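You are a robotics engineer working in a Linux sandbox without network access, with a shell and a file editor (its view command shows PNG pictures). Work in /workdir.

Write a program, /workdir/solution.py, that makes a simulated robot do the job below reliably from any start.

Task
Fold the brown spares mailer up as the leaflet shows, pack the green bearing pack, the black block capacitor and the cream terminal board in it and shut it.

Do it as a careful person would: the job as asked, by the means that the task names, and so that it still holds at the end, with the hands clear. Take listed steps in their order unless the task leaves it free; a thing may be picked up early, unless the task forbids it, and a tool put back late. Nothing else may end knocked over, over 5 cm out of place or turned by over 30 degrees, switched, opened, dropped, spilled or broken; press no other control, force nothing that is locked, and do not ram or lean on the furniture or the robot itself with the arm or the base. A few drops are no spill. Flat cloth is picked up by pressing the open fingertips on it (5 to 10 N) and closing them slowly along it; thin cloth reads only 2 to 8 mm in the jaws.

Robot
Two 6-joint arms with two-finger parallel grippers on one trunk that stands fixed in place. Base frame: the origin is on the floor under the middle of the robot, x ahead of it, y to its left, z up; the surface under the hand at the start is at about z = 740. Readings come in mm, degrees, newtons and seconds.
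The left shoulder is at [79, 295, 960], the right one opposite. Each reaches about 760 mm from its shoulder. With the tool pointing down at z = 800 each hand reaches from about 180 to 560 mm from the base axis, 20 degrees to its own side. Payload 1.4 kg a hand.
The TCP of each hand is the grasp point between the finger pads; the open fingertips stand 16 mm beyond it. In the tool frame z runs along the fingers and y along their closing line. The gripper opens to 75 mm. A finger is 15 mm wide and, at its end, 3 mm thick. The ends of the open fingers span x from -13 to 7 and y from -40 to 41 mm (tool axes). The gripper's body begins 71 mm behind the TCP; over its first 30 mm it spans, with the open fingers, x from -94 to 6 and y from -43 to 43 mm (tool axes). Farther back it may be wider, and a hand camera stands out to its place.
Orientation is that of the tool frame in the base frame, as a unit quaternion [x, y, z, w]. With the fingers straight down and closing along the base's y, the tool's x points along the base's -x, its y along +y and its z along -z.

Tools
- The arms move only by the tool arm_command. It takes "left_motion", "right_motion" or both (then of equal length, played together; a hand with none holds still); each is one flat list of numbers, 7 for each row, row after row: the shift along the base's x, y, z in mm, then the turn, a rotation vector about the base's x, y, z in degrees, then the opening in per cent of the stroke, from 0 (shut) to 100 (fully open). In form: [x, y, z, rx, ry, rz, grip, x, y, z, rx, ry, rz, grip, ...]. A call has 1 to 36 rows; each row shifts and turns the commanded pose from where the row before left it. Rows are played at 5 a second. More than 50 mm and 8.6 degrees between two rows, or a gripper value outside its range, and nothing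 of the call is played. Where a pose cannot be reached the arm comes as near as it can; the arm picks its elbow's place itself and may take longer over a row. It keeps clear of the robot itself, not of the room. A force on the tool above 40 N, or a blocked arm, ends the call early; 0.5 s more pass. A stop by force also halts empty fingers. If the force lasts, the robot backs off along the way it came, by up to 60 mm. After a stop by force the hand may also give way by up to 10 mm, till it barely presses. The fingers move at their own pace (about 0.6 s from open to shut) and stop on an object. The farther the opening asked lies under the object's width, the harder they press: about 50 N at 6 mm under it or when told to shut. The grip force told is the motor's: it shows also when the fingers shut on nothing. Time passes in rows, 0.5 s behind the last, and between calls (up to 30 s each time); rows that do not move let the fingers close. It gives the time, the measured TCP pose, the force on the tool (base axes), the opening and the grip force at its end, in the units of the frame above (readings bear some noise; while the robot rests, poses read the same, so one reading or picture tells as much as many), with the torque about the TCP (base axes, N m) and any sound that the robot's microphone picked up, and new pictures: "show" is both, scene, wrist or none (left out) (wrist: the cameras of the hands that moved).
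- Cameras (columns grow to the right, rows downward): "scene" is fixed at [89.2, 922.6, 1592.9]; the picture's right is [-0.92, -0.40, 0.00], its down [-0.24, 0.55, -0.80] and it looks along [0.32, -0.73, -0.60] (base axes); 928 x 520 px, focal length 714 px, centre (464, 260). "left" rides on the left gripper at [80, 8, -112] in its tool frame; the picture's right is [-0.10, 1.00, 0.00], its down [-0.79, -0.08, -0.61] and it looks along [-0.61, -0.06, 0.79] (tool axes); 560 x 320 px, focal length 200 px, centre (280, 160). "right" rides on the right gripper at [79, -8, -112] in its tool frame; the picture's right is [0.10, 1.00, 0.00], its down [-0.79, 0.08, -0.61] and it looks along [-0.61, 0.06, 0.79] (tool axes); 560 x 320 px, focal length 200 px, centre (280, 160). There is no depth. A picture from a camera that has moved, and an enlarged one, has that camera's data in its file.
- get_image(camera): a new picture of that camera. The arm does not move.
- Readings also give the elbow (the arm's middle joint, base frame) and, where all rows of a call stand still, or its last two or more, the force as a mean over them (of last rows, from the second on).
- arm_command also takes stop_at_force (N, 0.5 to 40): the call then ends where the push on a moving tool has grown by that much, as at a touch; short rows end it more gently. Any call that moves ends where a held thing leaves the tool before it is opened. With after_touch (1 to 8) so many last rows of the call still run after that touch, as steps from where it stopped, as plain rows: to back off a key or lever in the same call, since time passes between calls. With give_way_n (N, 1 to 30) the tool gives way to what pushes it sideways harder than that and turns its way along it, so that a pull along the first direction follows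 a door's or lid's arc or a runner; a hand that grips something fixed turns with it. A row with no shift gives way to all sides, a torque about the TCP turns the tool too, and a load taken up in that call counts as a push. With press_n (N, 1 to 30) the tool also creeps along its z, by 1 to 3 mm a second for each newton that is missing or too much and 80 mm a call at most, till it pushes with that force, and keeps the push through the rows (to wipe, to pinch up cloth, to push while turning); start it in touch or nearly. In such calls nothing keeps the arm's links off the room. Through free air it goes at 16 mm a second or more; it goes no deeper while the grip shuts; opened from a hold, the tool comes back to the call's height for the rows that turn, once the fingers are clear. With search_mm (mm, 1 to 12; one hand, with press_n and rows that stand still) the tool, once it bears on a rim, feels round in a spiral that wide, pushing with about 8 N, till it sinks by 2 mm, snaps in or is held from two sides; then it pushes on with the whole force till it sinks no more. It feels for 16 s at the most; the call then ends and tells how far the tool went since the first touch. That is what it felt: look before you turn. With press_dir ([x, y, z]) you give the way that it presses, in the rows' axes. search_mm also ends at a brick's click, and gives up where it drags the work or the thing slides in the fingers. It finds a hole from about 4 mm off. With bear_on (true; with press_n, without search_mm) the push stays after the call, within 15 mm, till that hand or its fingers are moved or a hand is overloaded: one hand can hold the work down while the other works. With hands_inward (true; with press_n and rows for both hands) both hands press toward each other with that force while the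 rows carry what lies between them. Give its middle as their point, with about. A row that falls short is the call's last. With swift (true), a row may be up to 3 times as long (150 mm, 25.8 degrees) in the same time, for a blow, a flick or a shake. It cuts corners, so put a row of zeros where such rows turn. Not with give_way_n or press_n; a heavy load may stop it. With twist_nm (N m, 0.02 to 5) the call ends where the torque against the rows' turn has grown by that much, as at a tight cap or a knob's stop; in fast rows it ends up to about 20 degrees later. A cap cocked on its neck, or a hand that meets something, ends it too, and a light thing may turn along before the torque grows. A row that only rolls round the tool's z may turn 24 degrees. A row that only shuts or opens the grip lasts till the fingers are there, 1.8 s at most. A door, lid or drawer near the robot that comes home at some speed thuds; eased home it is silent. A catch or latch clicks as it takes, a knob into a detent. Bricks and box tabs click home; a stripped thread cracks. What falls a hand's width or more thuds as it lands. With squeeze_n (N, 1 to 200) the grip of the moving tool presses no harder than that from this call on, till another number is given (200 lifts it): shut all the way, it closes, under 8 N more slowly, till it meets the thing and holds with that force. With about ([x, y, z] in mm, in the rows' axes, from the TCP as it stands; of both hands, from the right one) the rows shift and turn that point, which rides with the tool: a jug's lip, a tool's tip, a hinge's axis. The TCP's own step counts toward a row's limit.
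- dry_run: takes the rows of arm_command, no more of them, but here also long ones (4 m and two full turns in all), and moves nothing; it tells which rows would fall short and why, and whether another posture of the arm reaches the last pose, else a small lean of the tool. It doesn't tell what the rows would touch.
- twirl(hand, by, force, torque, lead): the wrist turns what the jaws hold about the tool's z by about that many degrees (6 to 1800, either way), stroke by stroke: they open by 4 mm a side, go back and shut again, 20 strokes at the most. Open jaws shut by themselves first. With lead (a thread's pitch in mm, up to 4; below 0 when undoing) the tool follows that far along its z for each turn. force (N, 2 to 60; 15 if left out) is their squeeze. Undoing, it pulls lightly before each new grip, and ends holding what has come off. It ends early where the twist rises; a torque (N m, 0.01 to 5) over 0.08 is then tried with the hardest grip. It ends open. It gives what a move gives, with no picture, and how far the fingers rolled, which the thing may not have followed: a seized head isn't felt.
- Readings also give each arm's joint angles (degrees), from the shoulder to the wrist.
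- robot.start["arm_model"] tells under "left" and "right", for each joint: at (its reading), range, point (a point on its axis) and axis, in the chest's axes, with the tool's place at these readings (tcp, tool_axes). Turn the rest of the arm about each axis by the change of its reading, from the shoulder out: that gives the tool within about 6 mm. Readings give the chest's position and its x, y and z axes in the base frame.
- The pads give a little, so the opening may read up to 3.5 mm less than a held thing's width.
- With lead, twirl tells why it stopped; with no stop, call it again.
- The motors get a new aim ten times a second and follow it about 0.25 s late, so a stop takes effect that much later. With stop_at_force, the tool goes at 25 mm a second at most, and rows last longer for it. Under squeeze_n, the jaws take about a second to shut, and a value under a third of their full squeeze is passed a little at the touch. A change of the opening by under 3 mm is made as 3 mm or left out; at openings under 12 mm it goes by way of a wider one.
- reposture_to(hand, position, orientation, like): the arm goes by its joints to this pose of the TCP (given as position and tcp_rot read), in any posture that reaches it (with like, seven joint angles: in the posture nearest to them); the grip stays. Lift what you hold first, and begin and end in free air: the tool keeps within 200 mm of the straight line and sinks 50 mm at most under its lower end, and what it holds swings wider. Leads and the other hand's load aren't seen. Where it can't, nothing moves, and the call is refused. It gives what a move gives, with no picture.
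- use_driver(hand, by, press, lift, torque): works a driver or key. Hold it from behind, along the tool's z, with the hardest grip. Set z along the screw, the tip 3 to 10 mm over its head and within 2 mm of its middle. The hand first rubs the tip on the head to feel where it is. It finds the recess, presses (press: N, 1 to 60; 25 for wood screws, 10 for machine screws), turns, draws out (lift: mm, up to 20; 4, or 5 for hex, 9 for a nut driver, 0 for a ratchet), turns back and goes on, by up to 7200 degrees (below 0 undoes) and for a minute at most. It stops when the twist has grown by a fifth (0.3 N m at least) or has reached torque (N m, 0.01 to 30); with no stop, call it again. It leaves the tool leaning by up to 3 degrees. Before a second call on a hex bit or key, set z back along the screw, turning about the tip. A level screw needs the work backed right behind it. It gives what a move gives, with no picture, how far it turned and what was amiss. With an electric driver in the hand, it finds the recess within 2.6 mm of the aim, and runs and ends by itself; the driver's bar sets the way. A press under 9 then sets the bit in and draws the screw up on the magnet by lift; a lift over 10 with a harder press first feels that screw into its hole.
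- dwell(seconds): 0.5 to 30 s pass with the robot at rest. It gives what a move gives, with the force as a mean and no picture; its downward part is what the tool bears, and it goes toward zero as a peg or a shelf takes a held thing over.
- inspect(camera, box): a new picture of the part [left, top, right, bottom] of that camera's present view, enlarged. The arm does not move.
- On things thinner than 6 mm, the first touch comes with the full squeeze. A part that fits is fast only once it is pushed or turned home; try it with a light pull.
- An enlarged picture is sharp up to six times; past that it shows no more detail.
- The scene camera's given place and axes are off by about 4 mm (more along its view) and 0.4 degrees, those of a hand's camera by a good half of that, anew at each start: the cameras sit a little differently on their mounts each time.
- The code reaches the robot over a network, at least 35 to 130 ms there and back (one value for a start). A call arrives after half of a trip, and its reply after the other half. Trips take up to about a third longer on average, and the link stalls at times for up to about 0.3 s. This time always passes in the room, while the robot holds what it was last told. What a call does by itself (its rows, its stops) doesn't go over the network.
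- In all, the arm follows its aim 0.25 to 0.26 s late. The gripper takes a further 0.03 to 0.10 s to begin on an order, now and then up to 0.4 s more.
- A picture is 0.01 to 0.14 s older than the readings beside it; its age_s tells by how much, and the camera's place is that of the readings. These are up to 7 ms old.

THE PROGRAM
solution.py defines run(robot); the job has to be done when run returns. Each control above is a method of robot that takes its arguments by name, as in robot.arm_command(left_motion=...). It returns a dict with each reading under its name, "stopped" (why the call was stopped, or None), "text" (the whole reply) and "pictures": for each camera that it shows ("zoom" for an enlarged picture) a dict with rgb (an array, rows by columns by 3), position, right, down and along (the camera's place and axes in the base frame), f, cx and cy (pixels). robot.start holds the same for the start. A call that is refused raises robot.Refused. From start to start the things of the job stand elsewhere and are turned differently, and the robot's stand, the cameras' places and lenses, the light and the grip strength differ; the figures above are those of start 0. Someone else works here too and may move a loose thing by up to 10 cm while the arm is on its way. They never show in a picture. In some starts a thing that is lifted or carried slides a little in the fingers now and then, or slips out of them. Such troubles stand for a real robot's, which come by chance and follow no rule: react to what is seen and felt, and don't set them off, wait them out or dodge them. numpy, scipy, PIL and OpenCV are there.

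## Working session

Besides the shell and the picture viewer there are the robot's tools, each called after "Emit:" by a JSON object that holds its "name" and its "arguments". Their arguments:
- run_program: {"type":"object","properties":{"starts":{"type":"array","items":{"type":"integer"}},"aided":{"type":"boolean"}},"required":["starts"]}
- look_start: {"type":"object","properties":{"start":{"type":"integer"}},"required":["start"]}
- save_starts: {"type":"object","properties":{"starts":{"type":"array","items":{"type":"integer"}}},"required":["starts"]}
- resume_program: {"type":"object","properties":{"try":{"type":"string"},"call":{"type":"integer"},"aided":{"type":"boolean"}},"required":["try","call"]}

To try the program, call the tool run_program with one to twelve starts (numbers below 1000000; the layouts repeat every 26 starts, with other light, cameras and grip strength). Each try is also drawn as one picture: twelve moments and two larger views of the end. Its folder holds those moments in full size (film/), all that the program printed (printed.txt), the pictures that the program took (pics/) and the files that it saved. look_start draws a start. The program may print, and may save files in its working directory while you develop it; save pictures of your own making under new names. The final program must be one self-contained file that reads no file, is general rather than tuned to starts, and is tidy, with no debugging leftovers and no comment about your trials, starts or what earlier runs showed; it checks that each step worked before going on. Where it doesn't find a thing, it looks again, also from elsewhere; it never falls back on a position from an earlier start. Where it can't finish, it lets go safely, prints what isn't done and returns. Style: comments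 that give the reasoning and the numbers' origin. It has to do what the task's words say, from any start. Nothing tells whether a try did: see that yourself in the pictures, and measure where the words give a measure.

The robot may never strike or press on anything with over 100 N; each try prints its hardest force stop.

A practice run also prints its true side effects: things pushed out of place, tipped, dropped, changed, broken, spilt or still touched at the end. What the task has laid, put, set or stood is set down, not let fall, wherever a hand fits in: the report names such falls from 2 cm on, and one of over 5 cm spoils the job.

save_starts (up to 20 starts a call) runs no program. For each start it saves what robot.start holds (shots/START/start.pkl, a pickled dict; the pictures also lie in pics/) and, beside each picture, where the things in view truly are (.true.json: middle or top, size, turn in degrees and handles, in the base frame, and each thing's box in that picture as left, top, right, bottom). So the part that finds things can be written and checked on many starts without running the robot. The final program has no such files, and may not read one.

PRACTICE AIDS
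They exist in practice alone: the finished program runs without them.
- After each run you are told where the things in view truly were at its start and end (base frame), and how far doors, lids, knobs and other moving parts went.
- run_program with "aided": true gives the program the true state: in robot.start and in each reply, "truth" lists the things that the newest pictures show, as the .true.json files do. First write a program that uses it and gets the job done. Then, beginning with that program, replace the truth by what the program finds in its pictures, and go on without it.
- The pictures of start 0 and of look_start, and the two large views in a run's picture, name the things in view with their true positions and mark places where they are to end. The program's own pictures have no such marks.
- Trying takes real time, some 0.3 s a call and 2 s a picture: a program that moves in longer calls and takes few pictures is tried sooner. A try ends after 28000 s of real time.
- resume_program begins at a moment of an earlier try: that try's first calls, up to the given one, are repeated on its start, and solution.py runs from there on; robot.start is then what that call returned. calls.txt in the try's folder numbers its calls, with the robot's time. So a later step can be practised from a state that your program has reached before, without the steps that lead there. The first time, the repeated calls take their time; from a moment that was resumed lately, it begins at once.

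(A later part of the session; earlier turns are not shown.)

```bash
cd /workdir; cat src/d_sight.py; cat tmp/sub.py
```

```text
# --------------------------------------------------------------------------------------- seeing

EDGE_BIAS = 0.35    # pixels by which bright card seems to stand out over the dark table


class View:
    """A picture, and the place and axes (right, down, along) of the camera that took it.

    `slack` is how far off these may be, in mm and degrees, and `cast` the table's hue in this
    camera. The `hidden` solids, each given by its corners, are blacked out.
    """

    def __init__(self, picture, position, axes, slack, cast=None, hidden=()):
        self.position, self.axes, self.slack = np.array(position, float), axes, slack
        self.f, self.middle = picture["f"], np.array([picture["cx"], picture["cy"]])
        rgb = cv2.GaussianBlur(picture["rgb"].astype(np.float32), (0, 0), 0.7) + 4
        self.size = np.array(rgb.shape[1::-1])
        self.shown = np.ones(rgb.shape[:2], np.float32)
        for solid in hidden:
            if self.local(solid)[:, 2].min() > 10:
                cv2.fillConvexPoly(self.shown, cv2.convexHull(np.int32(self.project(solid))), 0)
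        self.light = rgb.mean(2) * self.shown
        self.tint = rgb @ np.float32([1.25, -0.5, -0.5])
        hue = -np.diff(np.log(cv2.GaussianBlur(rgb, (0, 0), 1)), axis=2)
        if cast is None:
            # The greenest of what lies before the robot is the table. Its sheen pales that hue by
            # up to 0.15, so the card, which is matt, then puts the cast right.
            pixels = self.project(table_grid(10, (350, 620), (-370, 370)))
            hues = self.read(hue, pixels)[self.read(self.shown, pixels) > 0.9]
            cast = np.median(hues[hues[:, 0] < np.percentile(hues[:, 0], 10) + 0.12], axis=0)
            card = hues[np.linalg.norm(hues - cast - BROWN[0], axis=1) < 0.18]
            cast = np.float32(np.median(card, axis=0) - BROWN[0]) if len(card) > 30 else cast
        self.cast, self.hue = cast, hue - cast
        self.card, self.table = self.like(*BROWN), self.like(*BARE)
        self.coarse = cv2.resize(self.card - np.maximum(self.table, 0.3 * (self.shown - self.card)), None,
                                 fx=0.25, fy=0.25, interpolation=cv2.INTER_AREA)

    def like(self, hue, spread):
        """From 1 for pixels of that hue to 0 for those farther from it than the spread."""
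        distance = np.linalg.norm((self.hue - np.float32(hue)) / np.float32(spread), axis=2)
        return np.clip(3 - 3 * distance, 0, 1) * self.shown

    def local(self, points):
        return (points - self.position) @ self.axes

    def project(self, points):
        local = self.local(points)
        return self.middle + self.f * local[..., :2] / np.maximum(local[..., 2:], 1)

    def rays(self, pixels):
        flat = (pixels - self.middle) / self.f
        return flat @ self.axes[:, :2].T + self.axes[:, 2]

    def read(self, image, pixels):
        """The image's values between its pixels, and 0 outside it."""
        places = np.float32(pixels - 0.5).reshape(len(pixels), -1, 2)
        values = cv2.remap(image, places, None, cv2.INTER_LINEAR)
        return values.reshape(pixels.shape[:-1] + image.shape[2:])


def table_grid(step, xs=(100, 800), ys=(-560, 600), z=TABLE):
    """Points on a level plane: rows go with x and columns with y."""
    x, y = np.meshgrid(np.arange(*xs, step), np.arange(*ys, step), indexing="ij")
    return np.dstack([x, y, np.full(x.shape, z)])


NAMES = list(PANELS)
PIVOTS, CREASES = (np.array([panel[i] for panel in PANELS.values()]) for i in (1, 2))


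def lineage(name):
    return [name] + lineage(PANELS[name][0]) if name else []


def die_cut_samples():
    """A map of the flat die-cut, a pixel to the mm, that holds each panel's number plus one, and
    points every 6 mm round each panel with their outline's direction and their panel's number."""
    sheet, points = np.zeros((600, 600), np.uint8), []
    for number, (*_, outline) in enumerate(PANELS.values()):
        cv2.fillPoly(sheet, [np.int32(np.round(16 * (outline[:, :2] + 299.5)))], number + 1, shift=4)
        for a, b in zip(outline, np.roll(outline, -1, 0)):
            count = int(np.linalg.norm(b - a) / 6)
            points += [(*(a + (b - a) * (i + 0.5) / count), *unit(b - a), number) for i in range(count)]
    points = np.array(points)
    tabs = (np.abs(points[:, 0]) == INNER_END) & (np.abs(np.abs(points[:, 1]) - 30) < 13)
    return sheet, points[~tabs, :3], points[~tabs, 3:6], points[~tabs, 6].astype(int)


SHEET, RIM_POINTS, RIM_WAYS, RIM_PANELS = die_cut_samples()
MOVED_BY = np.array([[crease in lineage(name) for crease in NAMES] for name in NAMES])


def depths(axes, origins, view, pixels):
    """For each panel and pixel, the depth at which the pixel's ray meets it, or infinity."""
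    eye = np.einsum("pij,pi->pj", axes, view.position - origins)[:, None]
    rays = view.rays(pixels) @ axes
    depth = -eye[..., 2] / np.where(rays[..., 2] == 0, 1e-9, rays[..., 2])
    cell = np.clip(eye[..., :2] + depth[..., None] * rays[..., :2] + 300, 0, 599).astype(int)
    met = SHEET[cell[..., 1], cell[..., 0]] == np.arange(1, len(NAMES) + 1)[:, None]
    return np.where(met & (depth > 0), depth, np.inf)


class Edges:
    """The edges of the mailer that a view should show. Cut edges of the card are dark, so what
    shows is the outline of the face that is turned to the camera."""

    def __init__(self, box, view):
        axes, origins = box.placed()
        facing = np.sign(((view.position - origins) * axes[:, :, 2]).sum(1))
        normals = axes[:, :, 2] * facing[:, None]
        own = RIM_PANELS
        points = np.einsum("pij,pj->pi", axes[own], RIM_POINTS) + origins[own] + normals[own] * CARD / 2
        pixels, depth = view.project(points), view.local(points)[:, 2]
        way = view.project(points + np.einsum("pij,pj->pi", axes[own], RIM_WAYS)) - pixels
        length = np.linalg.norm(way, axis=1) + 1e-9
        outward = way[:, ::-1] * [-1, 1] * (facing[own] / length)[:, None]
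        scale = view.f / np.maximum(depth, 1)
        before = depths(axes, origins, view, pixels - outward * scale[:, None])
        beyond = depths(axes, origins, view, pixels + outward * 4 * scale[:, None])
        before[own, np.arange(len(own))] = np.inf
        free = np.isinf(beyond.min(0))
        behind = beyond.argmin(0)
        flush = (~free & ((normals[behind] * normals[own]).sum(1) > cos(25))
                 & (((points - origins[behind]) * normals[behind]).sum(1) < 4))
        shown = ((before.min(0) > depth) & ~flush & (depth > 40) & (length > 0.3 * scale)
                 & (view.read(view.shown, pixels + 4 * outward) > 0.9))
        self.view, self.panels, self.points = view, own[shown], points[shown]
        self.pixels, self.outward, self.free = pixels[shown], outward[shown], free[shown]
        self.scale = scale[shown]

    def evidence(self, reach):
        """Offsets across each edge, in pixels, and how much the picture there looks like it, from
        0 to 1. Against the table the tint drops by a quarter of the brightness or more; against
        other card only the shade changes."""
        step = max(0.5, reach / 12)
        lag = int(np.ceil(1.2 / step))
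        offsets = np.arange(-int(reach / step) - 2 * lag, int(reach / step) + 2 * lag + 1) * step
        pixels = self.pixels[:, None] + self.outward[:, None] * offsets[:, None]
        tint, light, card = (self.view.read(image, pixels)
                             for image in (self.view.tint, self.view.light, self.view.card))
        inner, outer = slice(lag, -3 * lag), slice(3 * lag, -lag)
        level = np.maximum(light[:, inner], light[:, outer]) + 8
        strength = (tint[:, inner] - tint[:, outer]) / level * (light[:, outer] > 1)
        shade = np.abs(light[:, inner] - light[:, outer]) / level * card[:, 4 * lag:]
        strength = np.where(self.free[:, None], strength, np.maximum(strength, 1.2 * shade))
        return offsets[2 * lag:-2 * lag], np.clip(strength, 0, 1) * card[:, :-4 * lag] ** 0.3

    def matches(self, reach):
        """The offset at which each edge shows, and whether it does."""
        offsets, strength = self.evidence(reach)
        best = np.argmax(strength * np.exp(-0.5 * (offsets / reach) ** 2), axis=1)
        best, each = np.clip(best, 1, len(offsets) - 2), np.arange(len(strength))
        a, b, c = (strength[each, best + i] for i in (-1, 0, 1))
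        peak = np.clip(0.5 * (a - c) / np.minimum(a - 2 * b + c, -1e-6), -1, 1)
        return offsets[best] + peak * (offsets[1] - offsets[0]), b > 0.08


def fit(box, views, place, creases, reaches=(12, 8, 6, 4, 3, 2, 2)):
    """Move the model and the cameras till the model's edges lie on those in the pictures.

    `place` (mm, degrees) and `creases` (degrees, by name) say how far each may be expected to
    move. Edges are sought within the `reaches`, in mm. The result is the share
    of each view's edges that were found, and the covariance of all that was fitted.
    """
    slack = np.r_[place[0], place[0], place[1], [creases.get(name, 1e-3) for name in NAMES],
                  np.ravel([[*np.repeat(view.slack, 3), 0.4] for view in views])]
    moved, first = np.zeros(len(slack)), 3 + len(NAMES)
    for reach in reaches:
        axes, origins = box.placed()
        pivots = np.einsum("pij,pj->pi", axes, PIVOTS) + origins
        lines = np.einsum("pij,pj->pi", axes, CREASES)
        rows, misses, widths, shares = [], [], [], []
        for number, view in enumerate(views):
            edges = Edges(box, view)
            if not len(edges.points):
                shares.append(0)
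                continue
            pixels = max(1.5, reach * np.median(edges.scale))
            offset, found = edges.matches(pixels)
            local = view.local(edges.points)
            slope = np.c_[edges.outward, -(edges.outward * local[:, :2]).sum(1) / local[:, 2]]
            world = slope @ view.axes.T
            row = np.zeros((len(local), len(slack)))
            row[:, :2] = world[:, :2]
            row[:, 2] = np.radians(np.cross(edges.points - origins[0], world)[:, 2])
            row[:, 3:first] = MOVED_BY[edges.panels] * np.radians(
                (np.cross(lines, edges.points[:, None] - pivots) * world[:, None]).sum(2))
            row[:, first + 7 * number:][:, :7] = np.c_[-slope, np.radians(np.cross(slope, local)),
                                                       edges.free / edges.scale]
            rows.append(row[found])
            offset -= edges.free * (EDGE_BIAS + moved[first + 7 * number + 6])
            misses.append((offset / edges.scale)[found])
            widths.append((0.4 * pixels / edges.scale)[found])
            shares.append((found & (np.abs(offset) < 0.6 * pixels))[edges.free].sum())
        if not rows:
            return shares, np.diag(slack ** 2)
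        rows, misses, widths = np.vstack(rows), np.concatenate(misses), np.concatenate(widths)
        step = np.zeros(len(slack))
        for _ in range(4):
            # Neighbouring points err alike, so each counts as if twice as uncertain.
            weights = 1 / (2 * widths) ** 2 / (1 + ((misses - rows @ step) / widths) ** 2) ** 2
            normal = (rows.T * weights) @ rows + np.diag(slack ** -2.0)
            step = np.linalg.solve(normal, (rows.T * weights) @ misses - moved / slack ** 2)
        moved += step
        box.centre, box.yaw = box.centre + step[:2], box.yaw + step[2]
        box.angles = {name: box.angles[name] + change for name, change in zip(NAMES, step[3:])}
        for view, change in zip(views, step[first:].reshape(-1, 7)):
            view.position = view.position + view.axes @ change[:3]
            view.axes = view.axes @ spin(change[3:6])
    return shares, np.linalg.inv(normal)


def cover(box, views):
    """How much card, less table, the views show within the model's silhouette, in square mm."""
    outlines = [outline @ axes.T + origin for axes, origin, (*_, outline) in zip(*box.placed(), PANELS.values())]
    ends, total = np.cumsum([len(outline) for outline in outlines])[:-1], 0
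    for view in views:
        mask = np.zeros(view.coarse.shape, np.uint8)
        for outline in np.split(np.int32(4 * view.project(np.vstack(outlines)) - 8), ends):
            cv2.fillPoly(mask, [outline], 1, shift=4)
        total += (view.coarse * mask).sum() * (4 * np.linalg.norm(view.position - [*box.centre, TABLE]) / view.f) ** 2
    return total


def agreement(box, views):
    """How well the model fits. Each point of an edge counts from -0.3, if nothing shows within 4 mm
    of it, to 0.7; card that the silhouette covers counts the same for 6 x 5 mm."""
    total = cover(box, views) / 45
    for view in views:
        edges = Edges(box, view)
        if len(edges.points):
            reach = max(2, 4 * np.median(edges.scale))
            offsets, strength = edges.evidence(reach)
            total += (np.minimum(strength / 0.3, 1) * np.exp(-(offsets / reach) ** 2)).max(1).sum()
            total -= 0.3 * len(strength)
    return total


def locate(box, views, loose):
    """The mailer near a guess: slide the model onto the card, try the loose creases at all angles,
    then fit every edge. Gives its agreement, the share of its outline that was found, and itself."""
    for step in (32, 16, 8, 4):
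        moves = np.vstack([[0, 0, 0], np.eye(3), -np.eye(3)]) * [step, step, step / 2]
        for _ in range(6):
            box, last = max((box.but({}, move) for move in moves), key=lambda box: cover(box, views)), box
            if box.yaw == last.yaw and (box.centre == last.centre).all():
                break
    views = [copy.copy(view) for view in views]
    slack = {name: 6 if name in loose else 2 for name in NAMES[1:]}
    fit(box, views, (8, 3), slack, (12, 8, 5))
    for name in loose:
        trials = [box] + [box.but({name: angle}) for angle in range(-30, 135, 6)]
        box = trials[np.argmax([agreement(trial, views) + 5 * (trial is box) for trial in trials])]
    found, _ = fit(box, views, (4, 2), slack, (8, 6, 4, 3, 2, 2))
    return agreement(box, views), sum(found) / max(sum(Edges(box, view).free.sum() for view in views), 99), box


def flat_candidates(views, count=3):
    """The likeliest places of the flat blank: card where it would lie, table all round it."""
    step = 6
    grid = table_grid(step, (-50, 950), (-620, 620), TABLE + CARD)
    evidence = sum(view.read(view.card - view.table, view.project(grid)) for view in views)
    inside = cv2.resize(np.float32(SHEET > 0), None, fx=1 / step, fy=1 / step, interpolation=cv2.INTER_AREA)
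    template = 2 * inside - cv2.dilate(inside, np.ones((7, 7)))
    middle, found = (len(inside) - 1) / 2, []
    for yaw in range(0, 360, 4):
        turned = cv2.warpAffine(template, cv2.getRotationMatrix2D((middle, middle), -yaw, 1), template.shape)
        _, score, _, (column, row) = cv2.minMaxLoc(cv2.matchTemplate(evidence, turned.T.copy(), cv2.TM_CCORR))
        found.append((score, yaw, grid[row, column, :2] + middle * step))
    best = []
    for _, yaw, centre in sorted(found, key=lambda candidate: -candidate[0]):
        if all(abs(wrap(yaw - box.yaw)) > 20 for box in best):
            best.append(Mailer(centre, wrap(yaw)))
    return best[:count]


def part_evidence(part, view, grid, step):
    """On a level grid: 1 where the view shows the part's hues, with the gaps that print and brass
    leave in them closed up, and -1 where it shows card or table."""
    pixels = view.project(grid)
    own = view.read(np.max([view.like(*hue) for hue in part.hues], axis=0), pixels)
    own = cv2.morphologyEx(own, cv2.MORPH_CLOSE, disc(part.gaps / step / 2))
    return own - view.read(np.maximum(view.card, view.table), pixels) * (1 - own)


def disc(radius):
    return cv2.getStructuringElement(cv2.MORPH_ELLIPSE, (2 * round(radius) + 1,) * 2)


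def part_candidates(part, views, count=3):
    """The likeliest places of a part: blobs of its hue and size, as many views agree."""
    step = 4
    grid = table_grid(step, z=TABLE + 12)
    radius = step * np.hypot(*np.mgrid[-13:14, -13:14])
    inside, ring = np.float32(radius < 18), np.float32((radius > 40) & (radius < 52))
    votes = 0
    for view in views:
        evidence = part_evidence(part, view, grid, step)
        votes += (np.maximum(cv2.filter2D(evidence, -1, inside / inside.sum()), 0)
                  * np.maximum(cv2.filter2D(-evidence, -1, ring / ring.sum()), 0) ** 2)
    found = []
    for _ in range(count):
        column, row = cv2.minMaxLoc(votes)[3]
        found.append(grid[row, column, :2])
        cv2.circle(votes, (column, row), 12, 0, -1)
    return found


def slopes(image):
    """An image's steepest slope in any channel, as a complex number with its direction doubled, so
    that a step up and a step down along the same line are alike."""
    slope = np.atleast_3d(cv2.Sobel(image, -1, 1, 0) + 1j * cv2.Sobel(image, -1, 0, 1)) / 8
    slope = (slope ** 2).sum(2)
    return slope / np.sqrt(np.abs(slope) + 1e-9)


def part_template(part, view, place, yaw, level, half=56):
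    """What the part would give at that place, on a level grid: its hues and the lines round its
    silhouette and its top."""
    inside, top = np.zeros((2, 2 * half + 1, 2 * half + 1), np.float32)
    for solid in part.solids:
        rays = solid @ turn(Z, yaw).T + place - view.position
        flat = (view.position + rays * (level - view.position[2]) / rays[:, 2:] - place)[:, 1::-1] + half
        cv2.fillConvexPoly(inside, cv2.convexHull(np.int32(16 * flat)), 1, shift=4)
        cv2.fillConvexPoly(top, cv2.convexHull(np.int32(16 * flat[1::2])), 1, shift=4)
    lines = slopes(cv2.GaussianBlur(np.dstack([inside, top]), (0, 0), 1))
    lines /= np.abs(lines).sum()
    inside = cv2.dilate(inside, disc(part.bleed * np.linalg.norm(view.position - place) / view.f))
    ring = cv2.dilate(inside, disc(6)) - inside
    return np.float32(np.dstack([(inside / inside.sum() - ring / ring.sum()) / 2, lines.real, lines.imag]))


def match_part(part, views, guess, floor, reach=20, half=56):
    """Lay the part, as each camera would see it, on the pictures near a guess. Gives the score (up
    to 1 for its hues and 1 for its edges), the centre and the yaw. Of many views the four nearest
    that show the part's hues there are used; the better half of them makes the score."""
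    place, level = np.r_[np.round(guess), floor], floor + 10
    yaws, scores = np.arange(0, part.period, 3), []
    grid = table_grid(1, *(place[:2, None] + [-half - reach, half + reach + 1]), level)
    for view in sorted(views, key=lambda view: np.linalg.norm(view.position - place)):
        evidence = part_evidence(part, view, grid, 1)
        if len(scores) == 4 or np.mean(evidence[half:-half, half:-half] > 0.5) < 0.2:
            continue
        pixels = view.project(grid)
        lines = slopes(np.dstack([np.log(view.read(view.light, pixels) + 4), view.read(view.hue, pixels)]))
        # A step by a fifth counts fully; it is spread over 3 mm, or over 3 pixels where these are larger.
        full = 0.2 / 3 / max(1, np.linalg.norm(view.position - place) / view.f)
        lines /= np.maximum(np.abs(lines), full)
        seen = np.float32(np.dstack([evidence, lines.real, lines.imag]))
        scores.append([cv2.matchTemplate(seen, part_template(part, view, place, yaw, level), cv2.TM_CCORR)
                       for yaw in yaws])
    if not scores:
        return 0, guess, 0
    total = (np.maximum(scores, 0) ** 2).sum(0)
    best = np.unravel_index(total.argmax(), total.shape)
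    each = np.sort([score[best[0]][best[1:]] for score in scores])
    return each[len(each) // 2:].mean(), place[:2] + best[1:] - reach, yaws[best[0]]


class Table:
    """The table's front edge, and how much room each place has to the things that stay on it."""
    STEP = 5

    def __init__(self, views, box, parts):
        self.grid = table_grid(self.STEP)
        self.places = self.grid[..., 0] + 1j * self.grid[..., 1]
        votes = 0
        for view in views:
            rays = view.position - self.grid
            steep = rays[..., 2] > 0.45 * np.linalg.norm(rays, axis=2)      # flat rays land far off
            votes += steep & (view.read(view.table, view.project(self.grid)) > 0.7)
        bare = votes >= 2
        columns = bare.any(0) & (np.abs(self.places[0].imag) < 420)
        self.edge = np.percentile(self.places[bare.argmax(0), 0].real[columns], 25)
        free = bare | (self.places.real < self.edge + 15) | (self.distance(self.under(box)) < 15)
        for part in parts:
            free |= np.abs(self.places - complex(*part.centre)) < 55
        free = cv2.morphologyEx(np.uint8(free), cv2.MORPH_CLOSE, disc(1))
        self.room = self.distance(free == 0)

    def distance(self, taken):
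        return self.STEP * cv2.distanceTransform(np.uint8(~taken), cv2.DIST_L2, 5)

    def under(self, box):
        """The places that the flat blank covers."""
        return on_sheet((self.places - complex(*box.centre)) / heading(box.yaw))

    def at(self, values, places):
        cells = (places - self.places[0, 0]) / self.STEP
        return values[np.clip(np.round(cells.real), 0, values.shape[0] - 1).astype(int),
                      np.clip(np.round(cells.imag), 0, values.shape[1] - 1).astype(int)]


def on_sheet(places):
    return SHEET[tuple(np.clip(part + 300, 0, 599).astype(int) for part in (places.imag, places.real))] > 0
def sub(p,pairs):
    p='/workdir/src/'+p; s=open(p).read()
    for a,b in pairs:
        if isinstance(a,tuple): i=s.index(a[0]); j=s.index(a[1],i) if a[1] else len(s); s=s[:i]+b+s[j:]
        else:
            assert s.count(a)==1,(p,a,s.count(a)); s=s.replace(a,b)
    open(p,'w').write(s)
```

```bash
cd /workdir; grep -h '!!' runs/054*/log.txt | cut -c1-260 | sed 's/[0-9]\+/N/g' | sort | uniq -c | sort -rn | head -20; grep -h 'reach' runs/05*/log.txt | cut -c1-300 | head; cat tmp/ghost.py; cat tmp/g4.py; cat tmp/pre.py
```

```text
      2   !! N heard: click, click
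      1   !! N stopped in row N (right hand): the force on the tool passed its limit at N N (the readings are from after the stop); the commanded pose is now the measured one
      1   !! N stopped in row N (right hand): the arm was blocked (hand on something outside); the commanded pose is now the measured one
    raise Stuck(f"the {part.name} is out of reach")
<run_path>.Stuck: the black block capacitor is out of reach
# kinematics-only stand-in: the arms are where they are wanted
exec(open('/workdir/tmp/pre.py').read())
import io,contextlib
START=pickle.load(open('/workdir/shots/3/start.pkl','rb'))
def save(*a): pass
class G:
    start=START
    def dwell(s,seconds): return None
_step=Arm.step
def step(a,q,push): _step(a,q,push); a.trace.append((a.job.stage,a.wanted.copy(),a.gap))
Arm.step=step
def play(job,**k):
    for a in job.arms: job.rows+=len(a.rows); a.rows=[]; a.q=a.told=a.wanted; a.opening=max(a.gap,job.held)
    job.reply={'text':'click click'}
def look(job,exp={}):
    for a in job.arms: job.rest(a)
    job.play(); job.box.angles|=exp
Job.play=play; Job.take=lambda j,r:None; Job.probe=lambda j,*a:j.play(); Job.look=look; Arm.learn_friction=lambda a:None
def ghost(centre,yaw,cal=None):
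    job=Job.__new__(Job); Rig.__init__(job,G()); job.parts=the_parts(); job.box=Mailer(centre,yaw); job.stage=''; job.rows=0; job.held=0
    for a in job.arms:
        a.trace=[]; a.job=job; a.tilt=np.array([0,-1.])
        if cal: a.offset,a.shift=cal(a)
    job.look(); return job
def cloud(gap):
    F=np.vstack(fingers(gap)); return np.vstack([F,BODY*[1,40/43,1],CAMERA,WRIST])
def quiet(f,*a):
    with contextlib.redirect_stdout(io.StringIO()): return f(*a)
def stages(j):
    R,L=j.right,j.left
    def pf(): j.prise(R,(45,-WALL),-Y,57.8,squeeze=13,force=18); j.look()
    def pw(): j.prise(R,(WING,174),X,48.8,top=30,squeeze=12,force=15); j.look()
    def s1(): j.hold_inside(R); j.side(L)
    def s2(): j.lean_lid_back(L); j.side(R,False); j.box.angles['lid']=-12
    return [('prisef',pf),('prisew',pw),('back',j.back_wall),('front',j.front_wall),('readyR',lambda:j.ready_side(R)),('readyL',lambda:j.ready_side(L)),('s1',s1),('s2',s2),
            ('wingR',lambda:j.fold_wing(R)),('wingL',lambda:j.fold_wing(L)),('tuck',lambda:j.crease_tuck(L)),('lid',lambda:j.shut_lid(R))]
exec(open('/workdir/tmp/ghost.py').read())
S=pickle.load(open('tmp/S.pkl','rb')); ims=[]; rng=np.random.default_rng(0)
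Job.close_up=lambda j,a,p:True
_pick=Job.pick
def pick(j,arm,part,q,l):
    j.held=0; _play=j.play
    def play2(**k):
        _play()
        if arm.gap==0: arm.opening=j.w
    g=j.grips(arm,part,q,l)
    if not g: return None
    j.w=part.size[int(abs(sin(g[0][0]-part.yaw))<.7)]-1; j.play=play2
    r=_pick(j,arm,part,q,l); del j.play; j.held=j.w; j.log.append(f'{part.name[0]}{r[1]}'); return r
Job.pick=pick
def look_flat(j):
    j.look()
    if hasattr(j,'predicted'):
        c,y=j.predicted; d=abs(c-complex(*j.box.centre)); dy=wrap(y-j.box.yaw); j.box=Mailer(np.array([c.real,c.imag])+rng.normal(0,1+.08*d,2),wrap(y+rng.normal(0,.5+.1*abs(dy)))); j.path.append(j.box)
Job.look_flat=look_flat
for n in eval(sys.argv[1]):
    T=truth(n); m=T['brown spares mailer']; j=ghost(m['centre'][:2],m['yaw']); j.log=[]; j.path=[j.box]; t=time.time()
    for p in j.parts: p.centre,p.yaw=np.array(T[p.name]['centre'][:2]),T[p.name]['yaw']
    j.table=Table(S[n]*2,j.box,j.parts); was=[p.centre for p in j.parts]; goal=j.flat_goal(); err=''
    try: quiet(j.park,goal); quiet(j.place_blank,goal)
    except Stuck as e: err=str(e)
    costs=[round(j.table.at(j.parking_costs(j.hand_for(p),p,goal),complex(*p.centre))) for p in j.parts]
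    pk=[bool(j.grips(j.hand_for(p),p,across_length(p),[20])) for p in j.parts]
    print(n,'edge',j.table.edge,'goal',goal,j.log,[tuple(int(v) for v in p.centre) for p in j.parts],costs,''.join('ny'[k] for k in pk),'pushes',len(j.path)-1,err,f'{time.time()-t:.0f}s',flush=True)
    im=cv2.resize(np.dstack([np.uint8((j.table.room>0)*70)]*3)[::-1,::-1],None,fx=2,fy=2,interpolation=0); P=lambda x,y:(int((600-y)*.4),int((800-x)*.4))
    cv2.line(im,P(j.table.edge,-600),P(j.table.edge,600),(255,255,255))
    for i,b in enumerate(j.path):
        for *_,o in PANELS.values(): cv2.polylines(im,[np.int32([P(*(turn(Z,b.yaw)@c)[:2]+b.centre) for c in o])],True,(0,140,255) if i==0 else (0,255,255) if i==len(j.path)-1 else (100,110,120))
    for p,w,c in zip(j.parts,was,((0,255,0),(255,0,255),(255,255,255))): cv2.circle(im,P(*w),12,c,1); cv2.circle(im,P(*p.centre),12,c,-1)
    cv2.putText(im,str(n),(5,25),0,.8,(0,0,255),2); cv2.imwrite(f'tmp/pk{n}.png',im)
import glob,pickle,json,time,sys,copy,os
exec(''.join(open(f).read() for f in sorted(glob.glob('/workdir/src/[a-z]_*.py'))))
np.set_printoptions(precision=2,suppress=True,linewidth=220)
def truth(n):
    T={}
    for f in glob.glob(f'/workdir/shots/{n}/pics/*.true.json'):
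        for t in json.load(open(f))['things']: T[t['name']]=t
    return T
def draw(box,view,reach=2,k=1):
    im=cv2.resize(np.uint8(255*(view.rgb[...,::-1]*(.5+.5*view.shown[...,None])/255)**.8),None,fx=k,fy=k); e=Edges(box,view)
    if len(e.points):
        px=max(1.5,reach*np.median(e.scale)); o,f=e.matches(px)
        for p,ok,fr in zip(e.pixels,f&(abs(o)<.6*px),e.free): cv2.circle(im,tuple(int(v) for v in p*k),1,((0,255,0) if fr else (255,255,0)) if ok else ((0,0,255) if fr else (255,0,255)),-1)
    return im
def sheet(ims,cols,w=None,out='/workdir/tmp/m.png'):
    w=w or 1860//cols; ims=[cv2.resize(i,(w,w*9//16),interpolation=cv2.INTER_AREA) for i in ims]; ims+=[ims[0]*0]*(-len(ims)%cols)
    cv2.imwrite(out,np.vstack([np.hstack(ims[i:i+cols]) for i in range(0,len(ims),cols)]))

_vi=View.__init__
def _vinit(self,picture,*a,**k): _vi(self,picture,*a,**k); self.rgb=picture['rgb']
View.__init__=_vinit
```

```bash
cd /workdir; grep -rhi 'would meet\|out of reach\|fell short\|falls short' runs/0[0-4]*/printed.txt 2>/dev/null | cut -c1-400 | sed 's/[0-9]\+/N/g' | sort | uniq -c | sort -rn | head; grep -h "^stopped\|stopped in" runs/0*/printed.txt | cut -c1-260| sed 's/[0-9]\+/N/g;s/.*stopped in/stopped in/' | sort | uniq -c | sort -rn | head; sed -n 1,200p runs/054_start11/log.txt | cut -c1-170 | grep -v "spot\|err " | tail -130
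```

```text
      6   !! right hand out of reach, approached as far as the arm can: row N (row N: the arm would meet the other arm; short by N.N mm and N.N degrees)
      1 left hand out of reach, approached as far as the arm can: row N (row N: joint N at its end (N is at the shoulder); short by N.N mm and N.N degrees)
      1   !! N right hand out of reach, approached as far as the arm can: row N (row N: the arm would meet the robot's body; short by N.N mm and N.N degrees)
      1   !! N right hand out of reach, approached as far as the arm can: row N (row N: the arm would meet the other arm; short by N.N mm and N.N degrees)
      1   !! N right hand out of reach, approached as far as the arm can: row N (row N: the arm is stretched; short by N.N mm and N.N degrees)
      6 stopped in row N (right hand): the arm was blocked (hand on something outside); the commanded pose is now the measured one
      5 stopped in row N (right hand): the force on the tool passed its limit at N N (the readings are from after the stop); the commanded pose is now the measured one
      2 stopped in row N (right hand): the held thing left the tool; the commanded pose is now the measured one
      1 stopped in row N (left hand): the held thing left the tool; the commanded pose is now the measured one
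lean 0
gap 67.8 miss [-0.8 -1.5  3.1]
[rolled] c80 t188 box(411,0,-94,tilt0) FW15
      r tip [ 44.  -72.2  14. ] miss [ 1.  -1.4  7.5] F [ -0.2  -1.1 -15.2] dq [-0.  -0.8  0.   1.1 -0.   0.3] gap 47.5
gap 47.5
[look FW] c85 t194 box(411,0,-94,tilt0) 
      fit [np.int64(182), np.int64(117), np.int64(153)] d(0.3,0.1,0.1) 
lean 30
gap 63.2 miss [3.2 2.1 4.6]
[rolled] c92 t207 box(410,1,-94,tilt0) RLW8
      r tip [ 88.7 174.   13.4] miss [-3.   0.   8.2] F [  0.5  -1.9 -10.9] dq [ 0.3 -0.7 -0.4  0.7  0.3  0.6] gap 44.8
gap 44.8
[look RLW] c97 t213 box(410,1,-94,tilt0) 
      fit [np.int64(179), np.int64(118), np.int64(161)] d(0.6,0.3,0.3) 
CHECKPOINT prised call 97
felt -0.4080215988234217
hover miss [ 0.9 -0.2 -0.6]
[under] c102 t224 box(412,3,-91,tilt0) RLW16
      r tip [100.7 158.8   5.4] miss [-8.7 -2.7  2.6] F [-4.1  0.2 -0.8] dq [ 0.8  0.1 -0.3 -0.1 -0.8  0.5] gap 0.0
under miss [-2.2  8.9  2.6]
short -24.784589458126934 push [-3.   0.2 -3.6]
[flat] c103 t230 box(412,3,-91,tilt0) 
      r tip [70.6  7.5 18.8] miss [-4.7 19.4 16.1] F [-1.2  0.1 -0.8] dq [-0.3 -1.1 -1.4 -3.1 -1.2  0.9] gap 0.0
[look BW lid RLW] c108 t246 box(412,3,-91,tilt0) 
      fit [np.int64(190), np.int64(103), np.int64(171)] d(0.3,0.5,0.0) RLW-7
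CHECKPOINT back call 108
felt -7.121921483891276
hover miss [0.2 0.3 0.3]
[under] c115 t257 box(412,3,-91,tilt0) 
      r tip [  39.2 -112.7    4.8] miss [ 0.9  0.7 -1. ] F [-0.1  0.9 -1.3] dq [-0.1  0.2  0.1 -0.2 -0.  -0.4] gap 0.0
under miss [ 0.7 -0.9 -1. ]
short 2.4699951048607693 push [ 2.6 -0.  -4.2]
[flat] c116 t260 box(417,0,-88,tilt0) FW138 LFE-5 RFE-5
      r tip [ 43.2 -18.   34.4] miss [-3.2 -2.2 -4.3] F [-1.5  4.3 -6.7] dq [ 0.2  0.8 -0.4  0.1 -0.8  0.1] gap 0.0
[look FW] c121 t276 box(417,0,-88,tilt0) FW83 LFE-0 RFE-0
      fit [np.int64(200), np.int64(81), np.int64(189)] d(0.6,0.4,0.3) RLW-7
CHECKPOINT walls call 121
== walls done, cpu 5
short -5.391073994327089 push [0.7 0.4 0. ]
[flat] c124 t286 box(417,0,-88,tilt0) 
      r tip [54.3 39.4 25.3] miss [-0.3 -6.1 -5.2] F [-0.9  0.5 -0.7] dq [0.2 0.3 0.7 0.3 0.3 0.5] gap 0.0
short -1.8622677160376937 push [-0.7  0.3  0. ]
[flat] c129 t299 box(417,0,-88,tilt0) FW76 RFE151
      r tip [ 54.4 -35.4  22.1] miss [-0.4  2.3 -2.1] F [-1.9  0.8 -0. ] dq [ 0.1  0.2  0.1 -1.3  0.8  1. ] gap 0.0
lean 20
gap 63.2 miss [0.2 1.5 1.3]
[rolled] c137 t319 box(418,0,-88,tilt0) RFE90 RIW36 RWT4
      r tip [170.4  -8.7  19.2] miss [-3.  -1.3  4.7] F [ -0.8  -1.  -10.7] dq [ 0.6 -0.8  0.3  0.4  0.4  0.9] gap 51.8
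gap 51.8
[look RFE RBE RIW] c142 t328 box(418,0,-88,tilt0) RFE87 RIW11 RLW8 RWT-1
      fit [np.int64(177), np.int64(96), np.int64(186)] d(-0.6,0.1,0.2) FW+4 RFE-5
CHECKPOINT ears1 call 142
short -2.3617026591323866 push [ 0.7 -0.3  0. ]
[flat] c144 t336 box(418,0,-88,tilt0) 
      l tip [54.9 36.3 25.3] miss [-1.  -3.1 -5.2] F [-1.3  0.7 -0.5] dq [ 0.2  0.8 -0.1  0.3  0.1  0.5] gap 0.0
short -4.341734888136673 push [-0.7 -0.4  0. ]
[flat] c150 t350 box(418,0,-88,tilt0) LFE156
      l tip [ 55.2 -38.8  21.6] miss [-1.2  5.3 -2. ] F [-1.3 -0.3 -0.7] dq [ 0.1  0.4 -1.   0.4  0.8  0.4] gap 0.0
lean 20
gap 62.8 miss [ 1.3 -2.9  2. ]
[rolled] c158 t370 box(418,0,-88,tilt0) LFE91 LIW36 LWT4
      l tip [172.  -10.9  18.1] miss [-4.6  0.9  5.8] F [ -1.   -0.7 -10.5] dq [ 0.7 -1.   0.3 -0.1  0.7  0.8] gap 52.0
gap 52.0
[look LFE LBE LIW] c164 t386 box(418,0,-88,tilt0) FW83 LFE89 LIW12 LWT-1
      fit [np.int64(195), np.int64(69), np.int64(166)] d(-0.3,0.5,0.3) 
CHECKPOINT ears2 call 164
felt -0.5656425861698735
hover miss [-2.5 -0.8  0.4]
[under] c173 t398 box(418,0,-88,tilt0) LIW17 LOW3 LWT2
      l tip [193.7 -15.6   8.7] miss [ 1.3  1.6 -3.4] F [-2.1  1.3 -0.7] dq [-0.   0.5  0.1 -1.1  0.8  0.7] gap 0.0
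under miss [ 1.6  1.3 -3.4]
[propped] c178 t413 box(418,0,-88,tilt0) LIW36 LOW90 LWT54
      l tip [ 74.9 -20.1  46. ] miss [-5.   6.1  4.1] F [-3.   1.8 -6. ] dq [ 0.2  0.4 -0.6 -1.6 -0.1  0.3] gap 63.0
[rolled] c180 t416 box(418,-4,-88,tilt0) LIW71 LWT88
      l tip [ 75.4 -19.   23.7] miss [4.7 5.  5.7] F [ 1.4 -0.7  0.1] dq [-0.  -0.3 -0.6  0.9  2.2  0. ] gap 31.5
opening 15.5
[pinched] c182 t417 box(413,8,-90,tilt0) LFE91 LIW98 LWT72
      l tip [ 89.8 -22.2  22.2] miss [-4.8  8.2  5.8] F [ 0.2 -0.1 -1.5] dq [ 0.  -0.2 -0.7 -0.9  0.6 -0. ] gap 15.5
opening 11.0 clicks 0
[down -7] c184 t419 box(415,5,-90,tilt0) LIW104 LWT76
      l tip [ 91.8 -22.5  20.2] miss [-4.8  8.5  7.2] F [ 2.2 -2.   1. ] dq [ 0.7 -0.3 -0.6 -0.9  2.3 -0.1] gap 11.0
  !! 185 heard: click, click
opening 15.2 clicks 2
[down -14] c186 t421 box(414,4,-89,tilt0) LIW99 LWT81
      l tip [ 92.7 -22.6  21.2] miss [-3.9  8.6  6. ] F [ 1.5 -1.3  0. ] dq [ 0.7 -0.1 -0.5 -1.2  2.4 -0.9] gap 15.2
[unpropped] c188 t423 box(411,8,-88,tilt0) FW86 LFE90
      l tip [ 93.3 -26.6  20.1] miss [-0.5  4.   1.2] F [ 0.   0.7 -2.5] dq [-0.2  0.1 -0.3 -0.4  0.2 -0.2] gap 9.0
[look LOW LWT LIW] c193 t429 box(411,8,-88,tilt0) 
      fit [np.int64(184), np.int64(74), np.int64(188)] d(-0.6,0.3,0.1) 
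CHECKPOINT s1 call 193
[leaned] c195 t437 box(411,8,-88,tilt0) 
      l tip [23.9 -2.  -1. ] miss [-3.9  2.   7. ] F [ 0.9  0.8 -9.8] dq [ 0.3 -0.5 -0.9  0.7 -0.2 -0.7] gap 0.0
felt 0.9028953478311319
hover miss [-1.4 -0.4 -0.9]
[under] c204 t448 box(411,8,-88,tilt0) FW88 RIW17 ROW2 RWT2
      r tip [193.6 -14.2  10.5] miss [ 1.4  0.2 -3.8] F [-1.7  0.8 -0.6] dq [-0.1  0.5  0.2 -0.8  0.7  0.4] gap 0.0
under miss [ 0.2 -1.4 -3.8]
[propped] c205 t457 box(411,8,-88,tilt0) RFE90 RIW37 ROW90 RWT53
      r tip [ 72.2 -18.6  47.9] miss [-2.3  4.6  2.3] F [-0.9  0.8 -3.2] dq [-0.1  0.5 -0.  -2.  -0.4  0.4] gap 63.0
[rolled] c207 t460 box(410,11,-88,tilt0) RIW59 RWT99
      r tip [ 75.2 -19.6  24.6] miss [4.9 5.6 4.8] F [ 1.4 -0.3 -0.8] dq [-0.1 -0.2 -0.4  0.4  2.2 -0.1] gap 33.5
opening 19.2
[pinched] c209 t462 box(409,1,-86,tilt0) RIW83 RWT83
      r tip [ 87.3 -18.5  24.9] miss [-2.3  4.6  3.1] F [ 0.7 -0.9 -0.1] dq [ 0.3  0.  -0.6 -0.2  1.   0. ] gap 19.2
opening 16.8 clicks 0
[down -7] c211 t463 box(408,1,-86,tilt0) RFE92 RIW105 RWT69
      r tip [ 89.5 -21.4  22.2] miss [-2.5  7.4  5.2] F [ 2.3 -1.4 -1.3] dq [ 0.5 -0.2 -0.3 -1.2  2.  -0.1] gap 16.8
  !! 212 heard: click, click
opening 15.5 clicks 2
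[down -14] c213 t465 box(407,2,-86,tilt0) RFE90 RIW100 RWT81
      r tip [ 92.4 -23.   21.4] miss [-3.6  9.   5.8] F [ 1.6 -1.7  0.4] dq [ 0.6  0.  -0.7 -1.1  2.3 -1. ] gap 15.5
[unpropped] c215 t466 box(405,0,-87,tilt0) 
      r tip [ 93.  -23.9  21. ] miss [-0.5  0.9  0.4] F [-0.1  0.3 -2. ] dq [ 0.1 -0.   0.1 -0.4  0.2 -0. ] gap 9.0
[look ROW RWT RIW] c220 t472 box(405,0,-87,tilt0) RIW98
      fit [np.int64(179), np.int64(145), np.int64(171)] d(0.3,-0.1,-0.3) 
CHECKPOINT s2 call 220
== sides done, cpu 8
   grip miss [-1.6 -0.8 -1.6] lean 20
   opening 49.2 50.0
[look ] c233 t496 box(405,0,-87,tilt0) 
      green [403.   -1.7 752. ] yaw 3.0 in box [ 1.9 -2.1 12. ] 90 tilt 0
      fit [np.int64(163), np.int64(151), np.int64(171)] d(0.1,-0.3,-0.3) FW+4 RIW-3
Traceback (most recent call last):
  File "solution.py", line 1912, in guarded
    for name in steps: t=time.process_time(); (getattr(job,name) if isinstance(name,str) else name)(); print(f'== {name} done, cpu {time.process_time()-t:.0f}')
                                              ~~~~~~~~~~~~~~~~~~~~~~~~~~~~~~~~~~~~~~~~~~~~~~~~~~~~~^^
  File "solution.py", line 1212, in pack
    self.pack_part(self.left, capacitor, 50, -8)
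    ~~~~~~~~~~~~~~^^^^^^^^^^^^^^^^^^^^^^^^^^^^^^
  File "solution.py", line 1193, in pack_part
```

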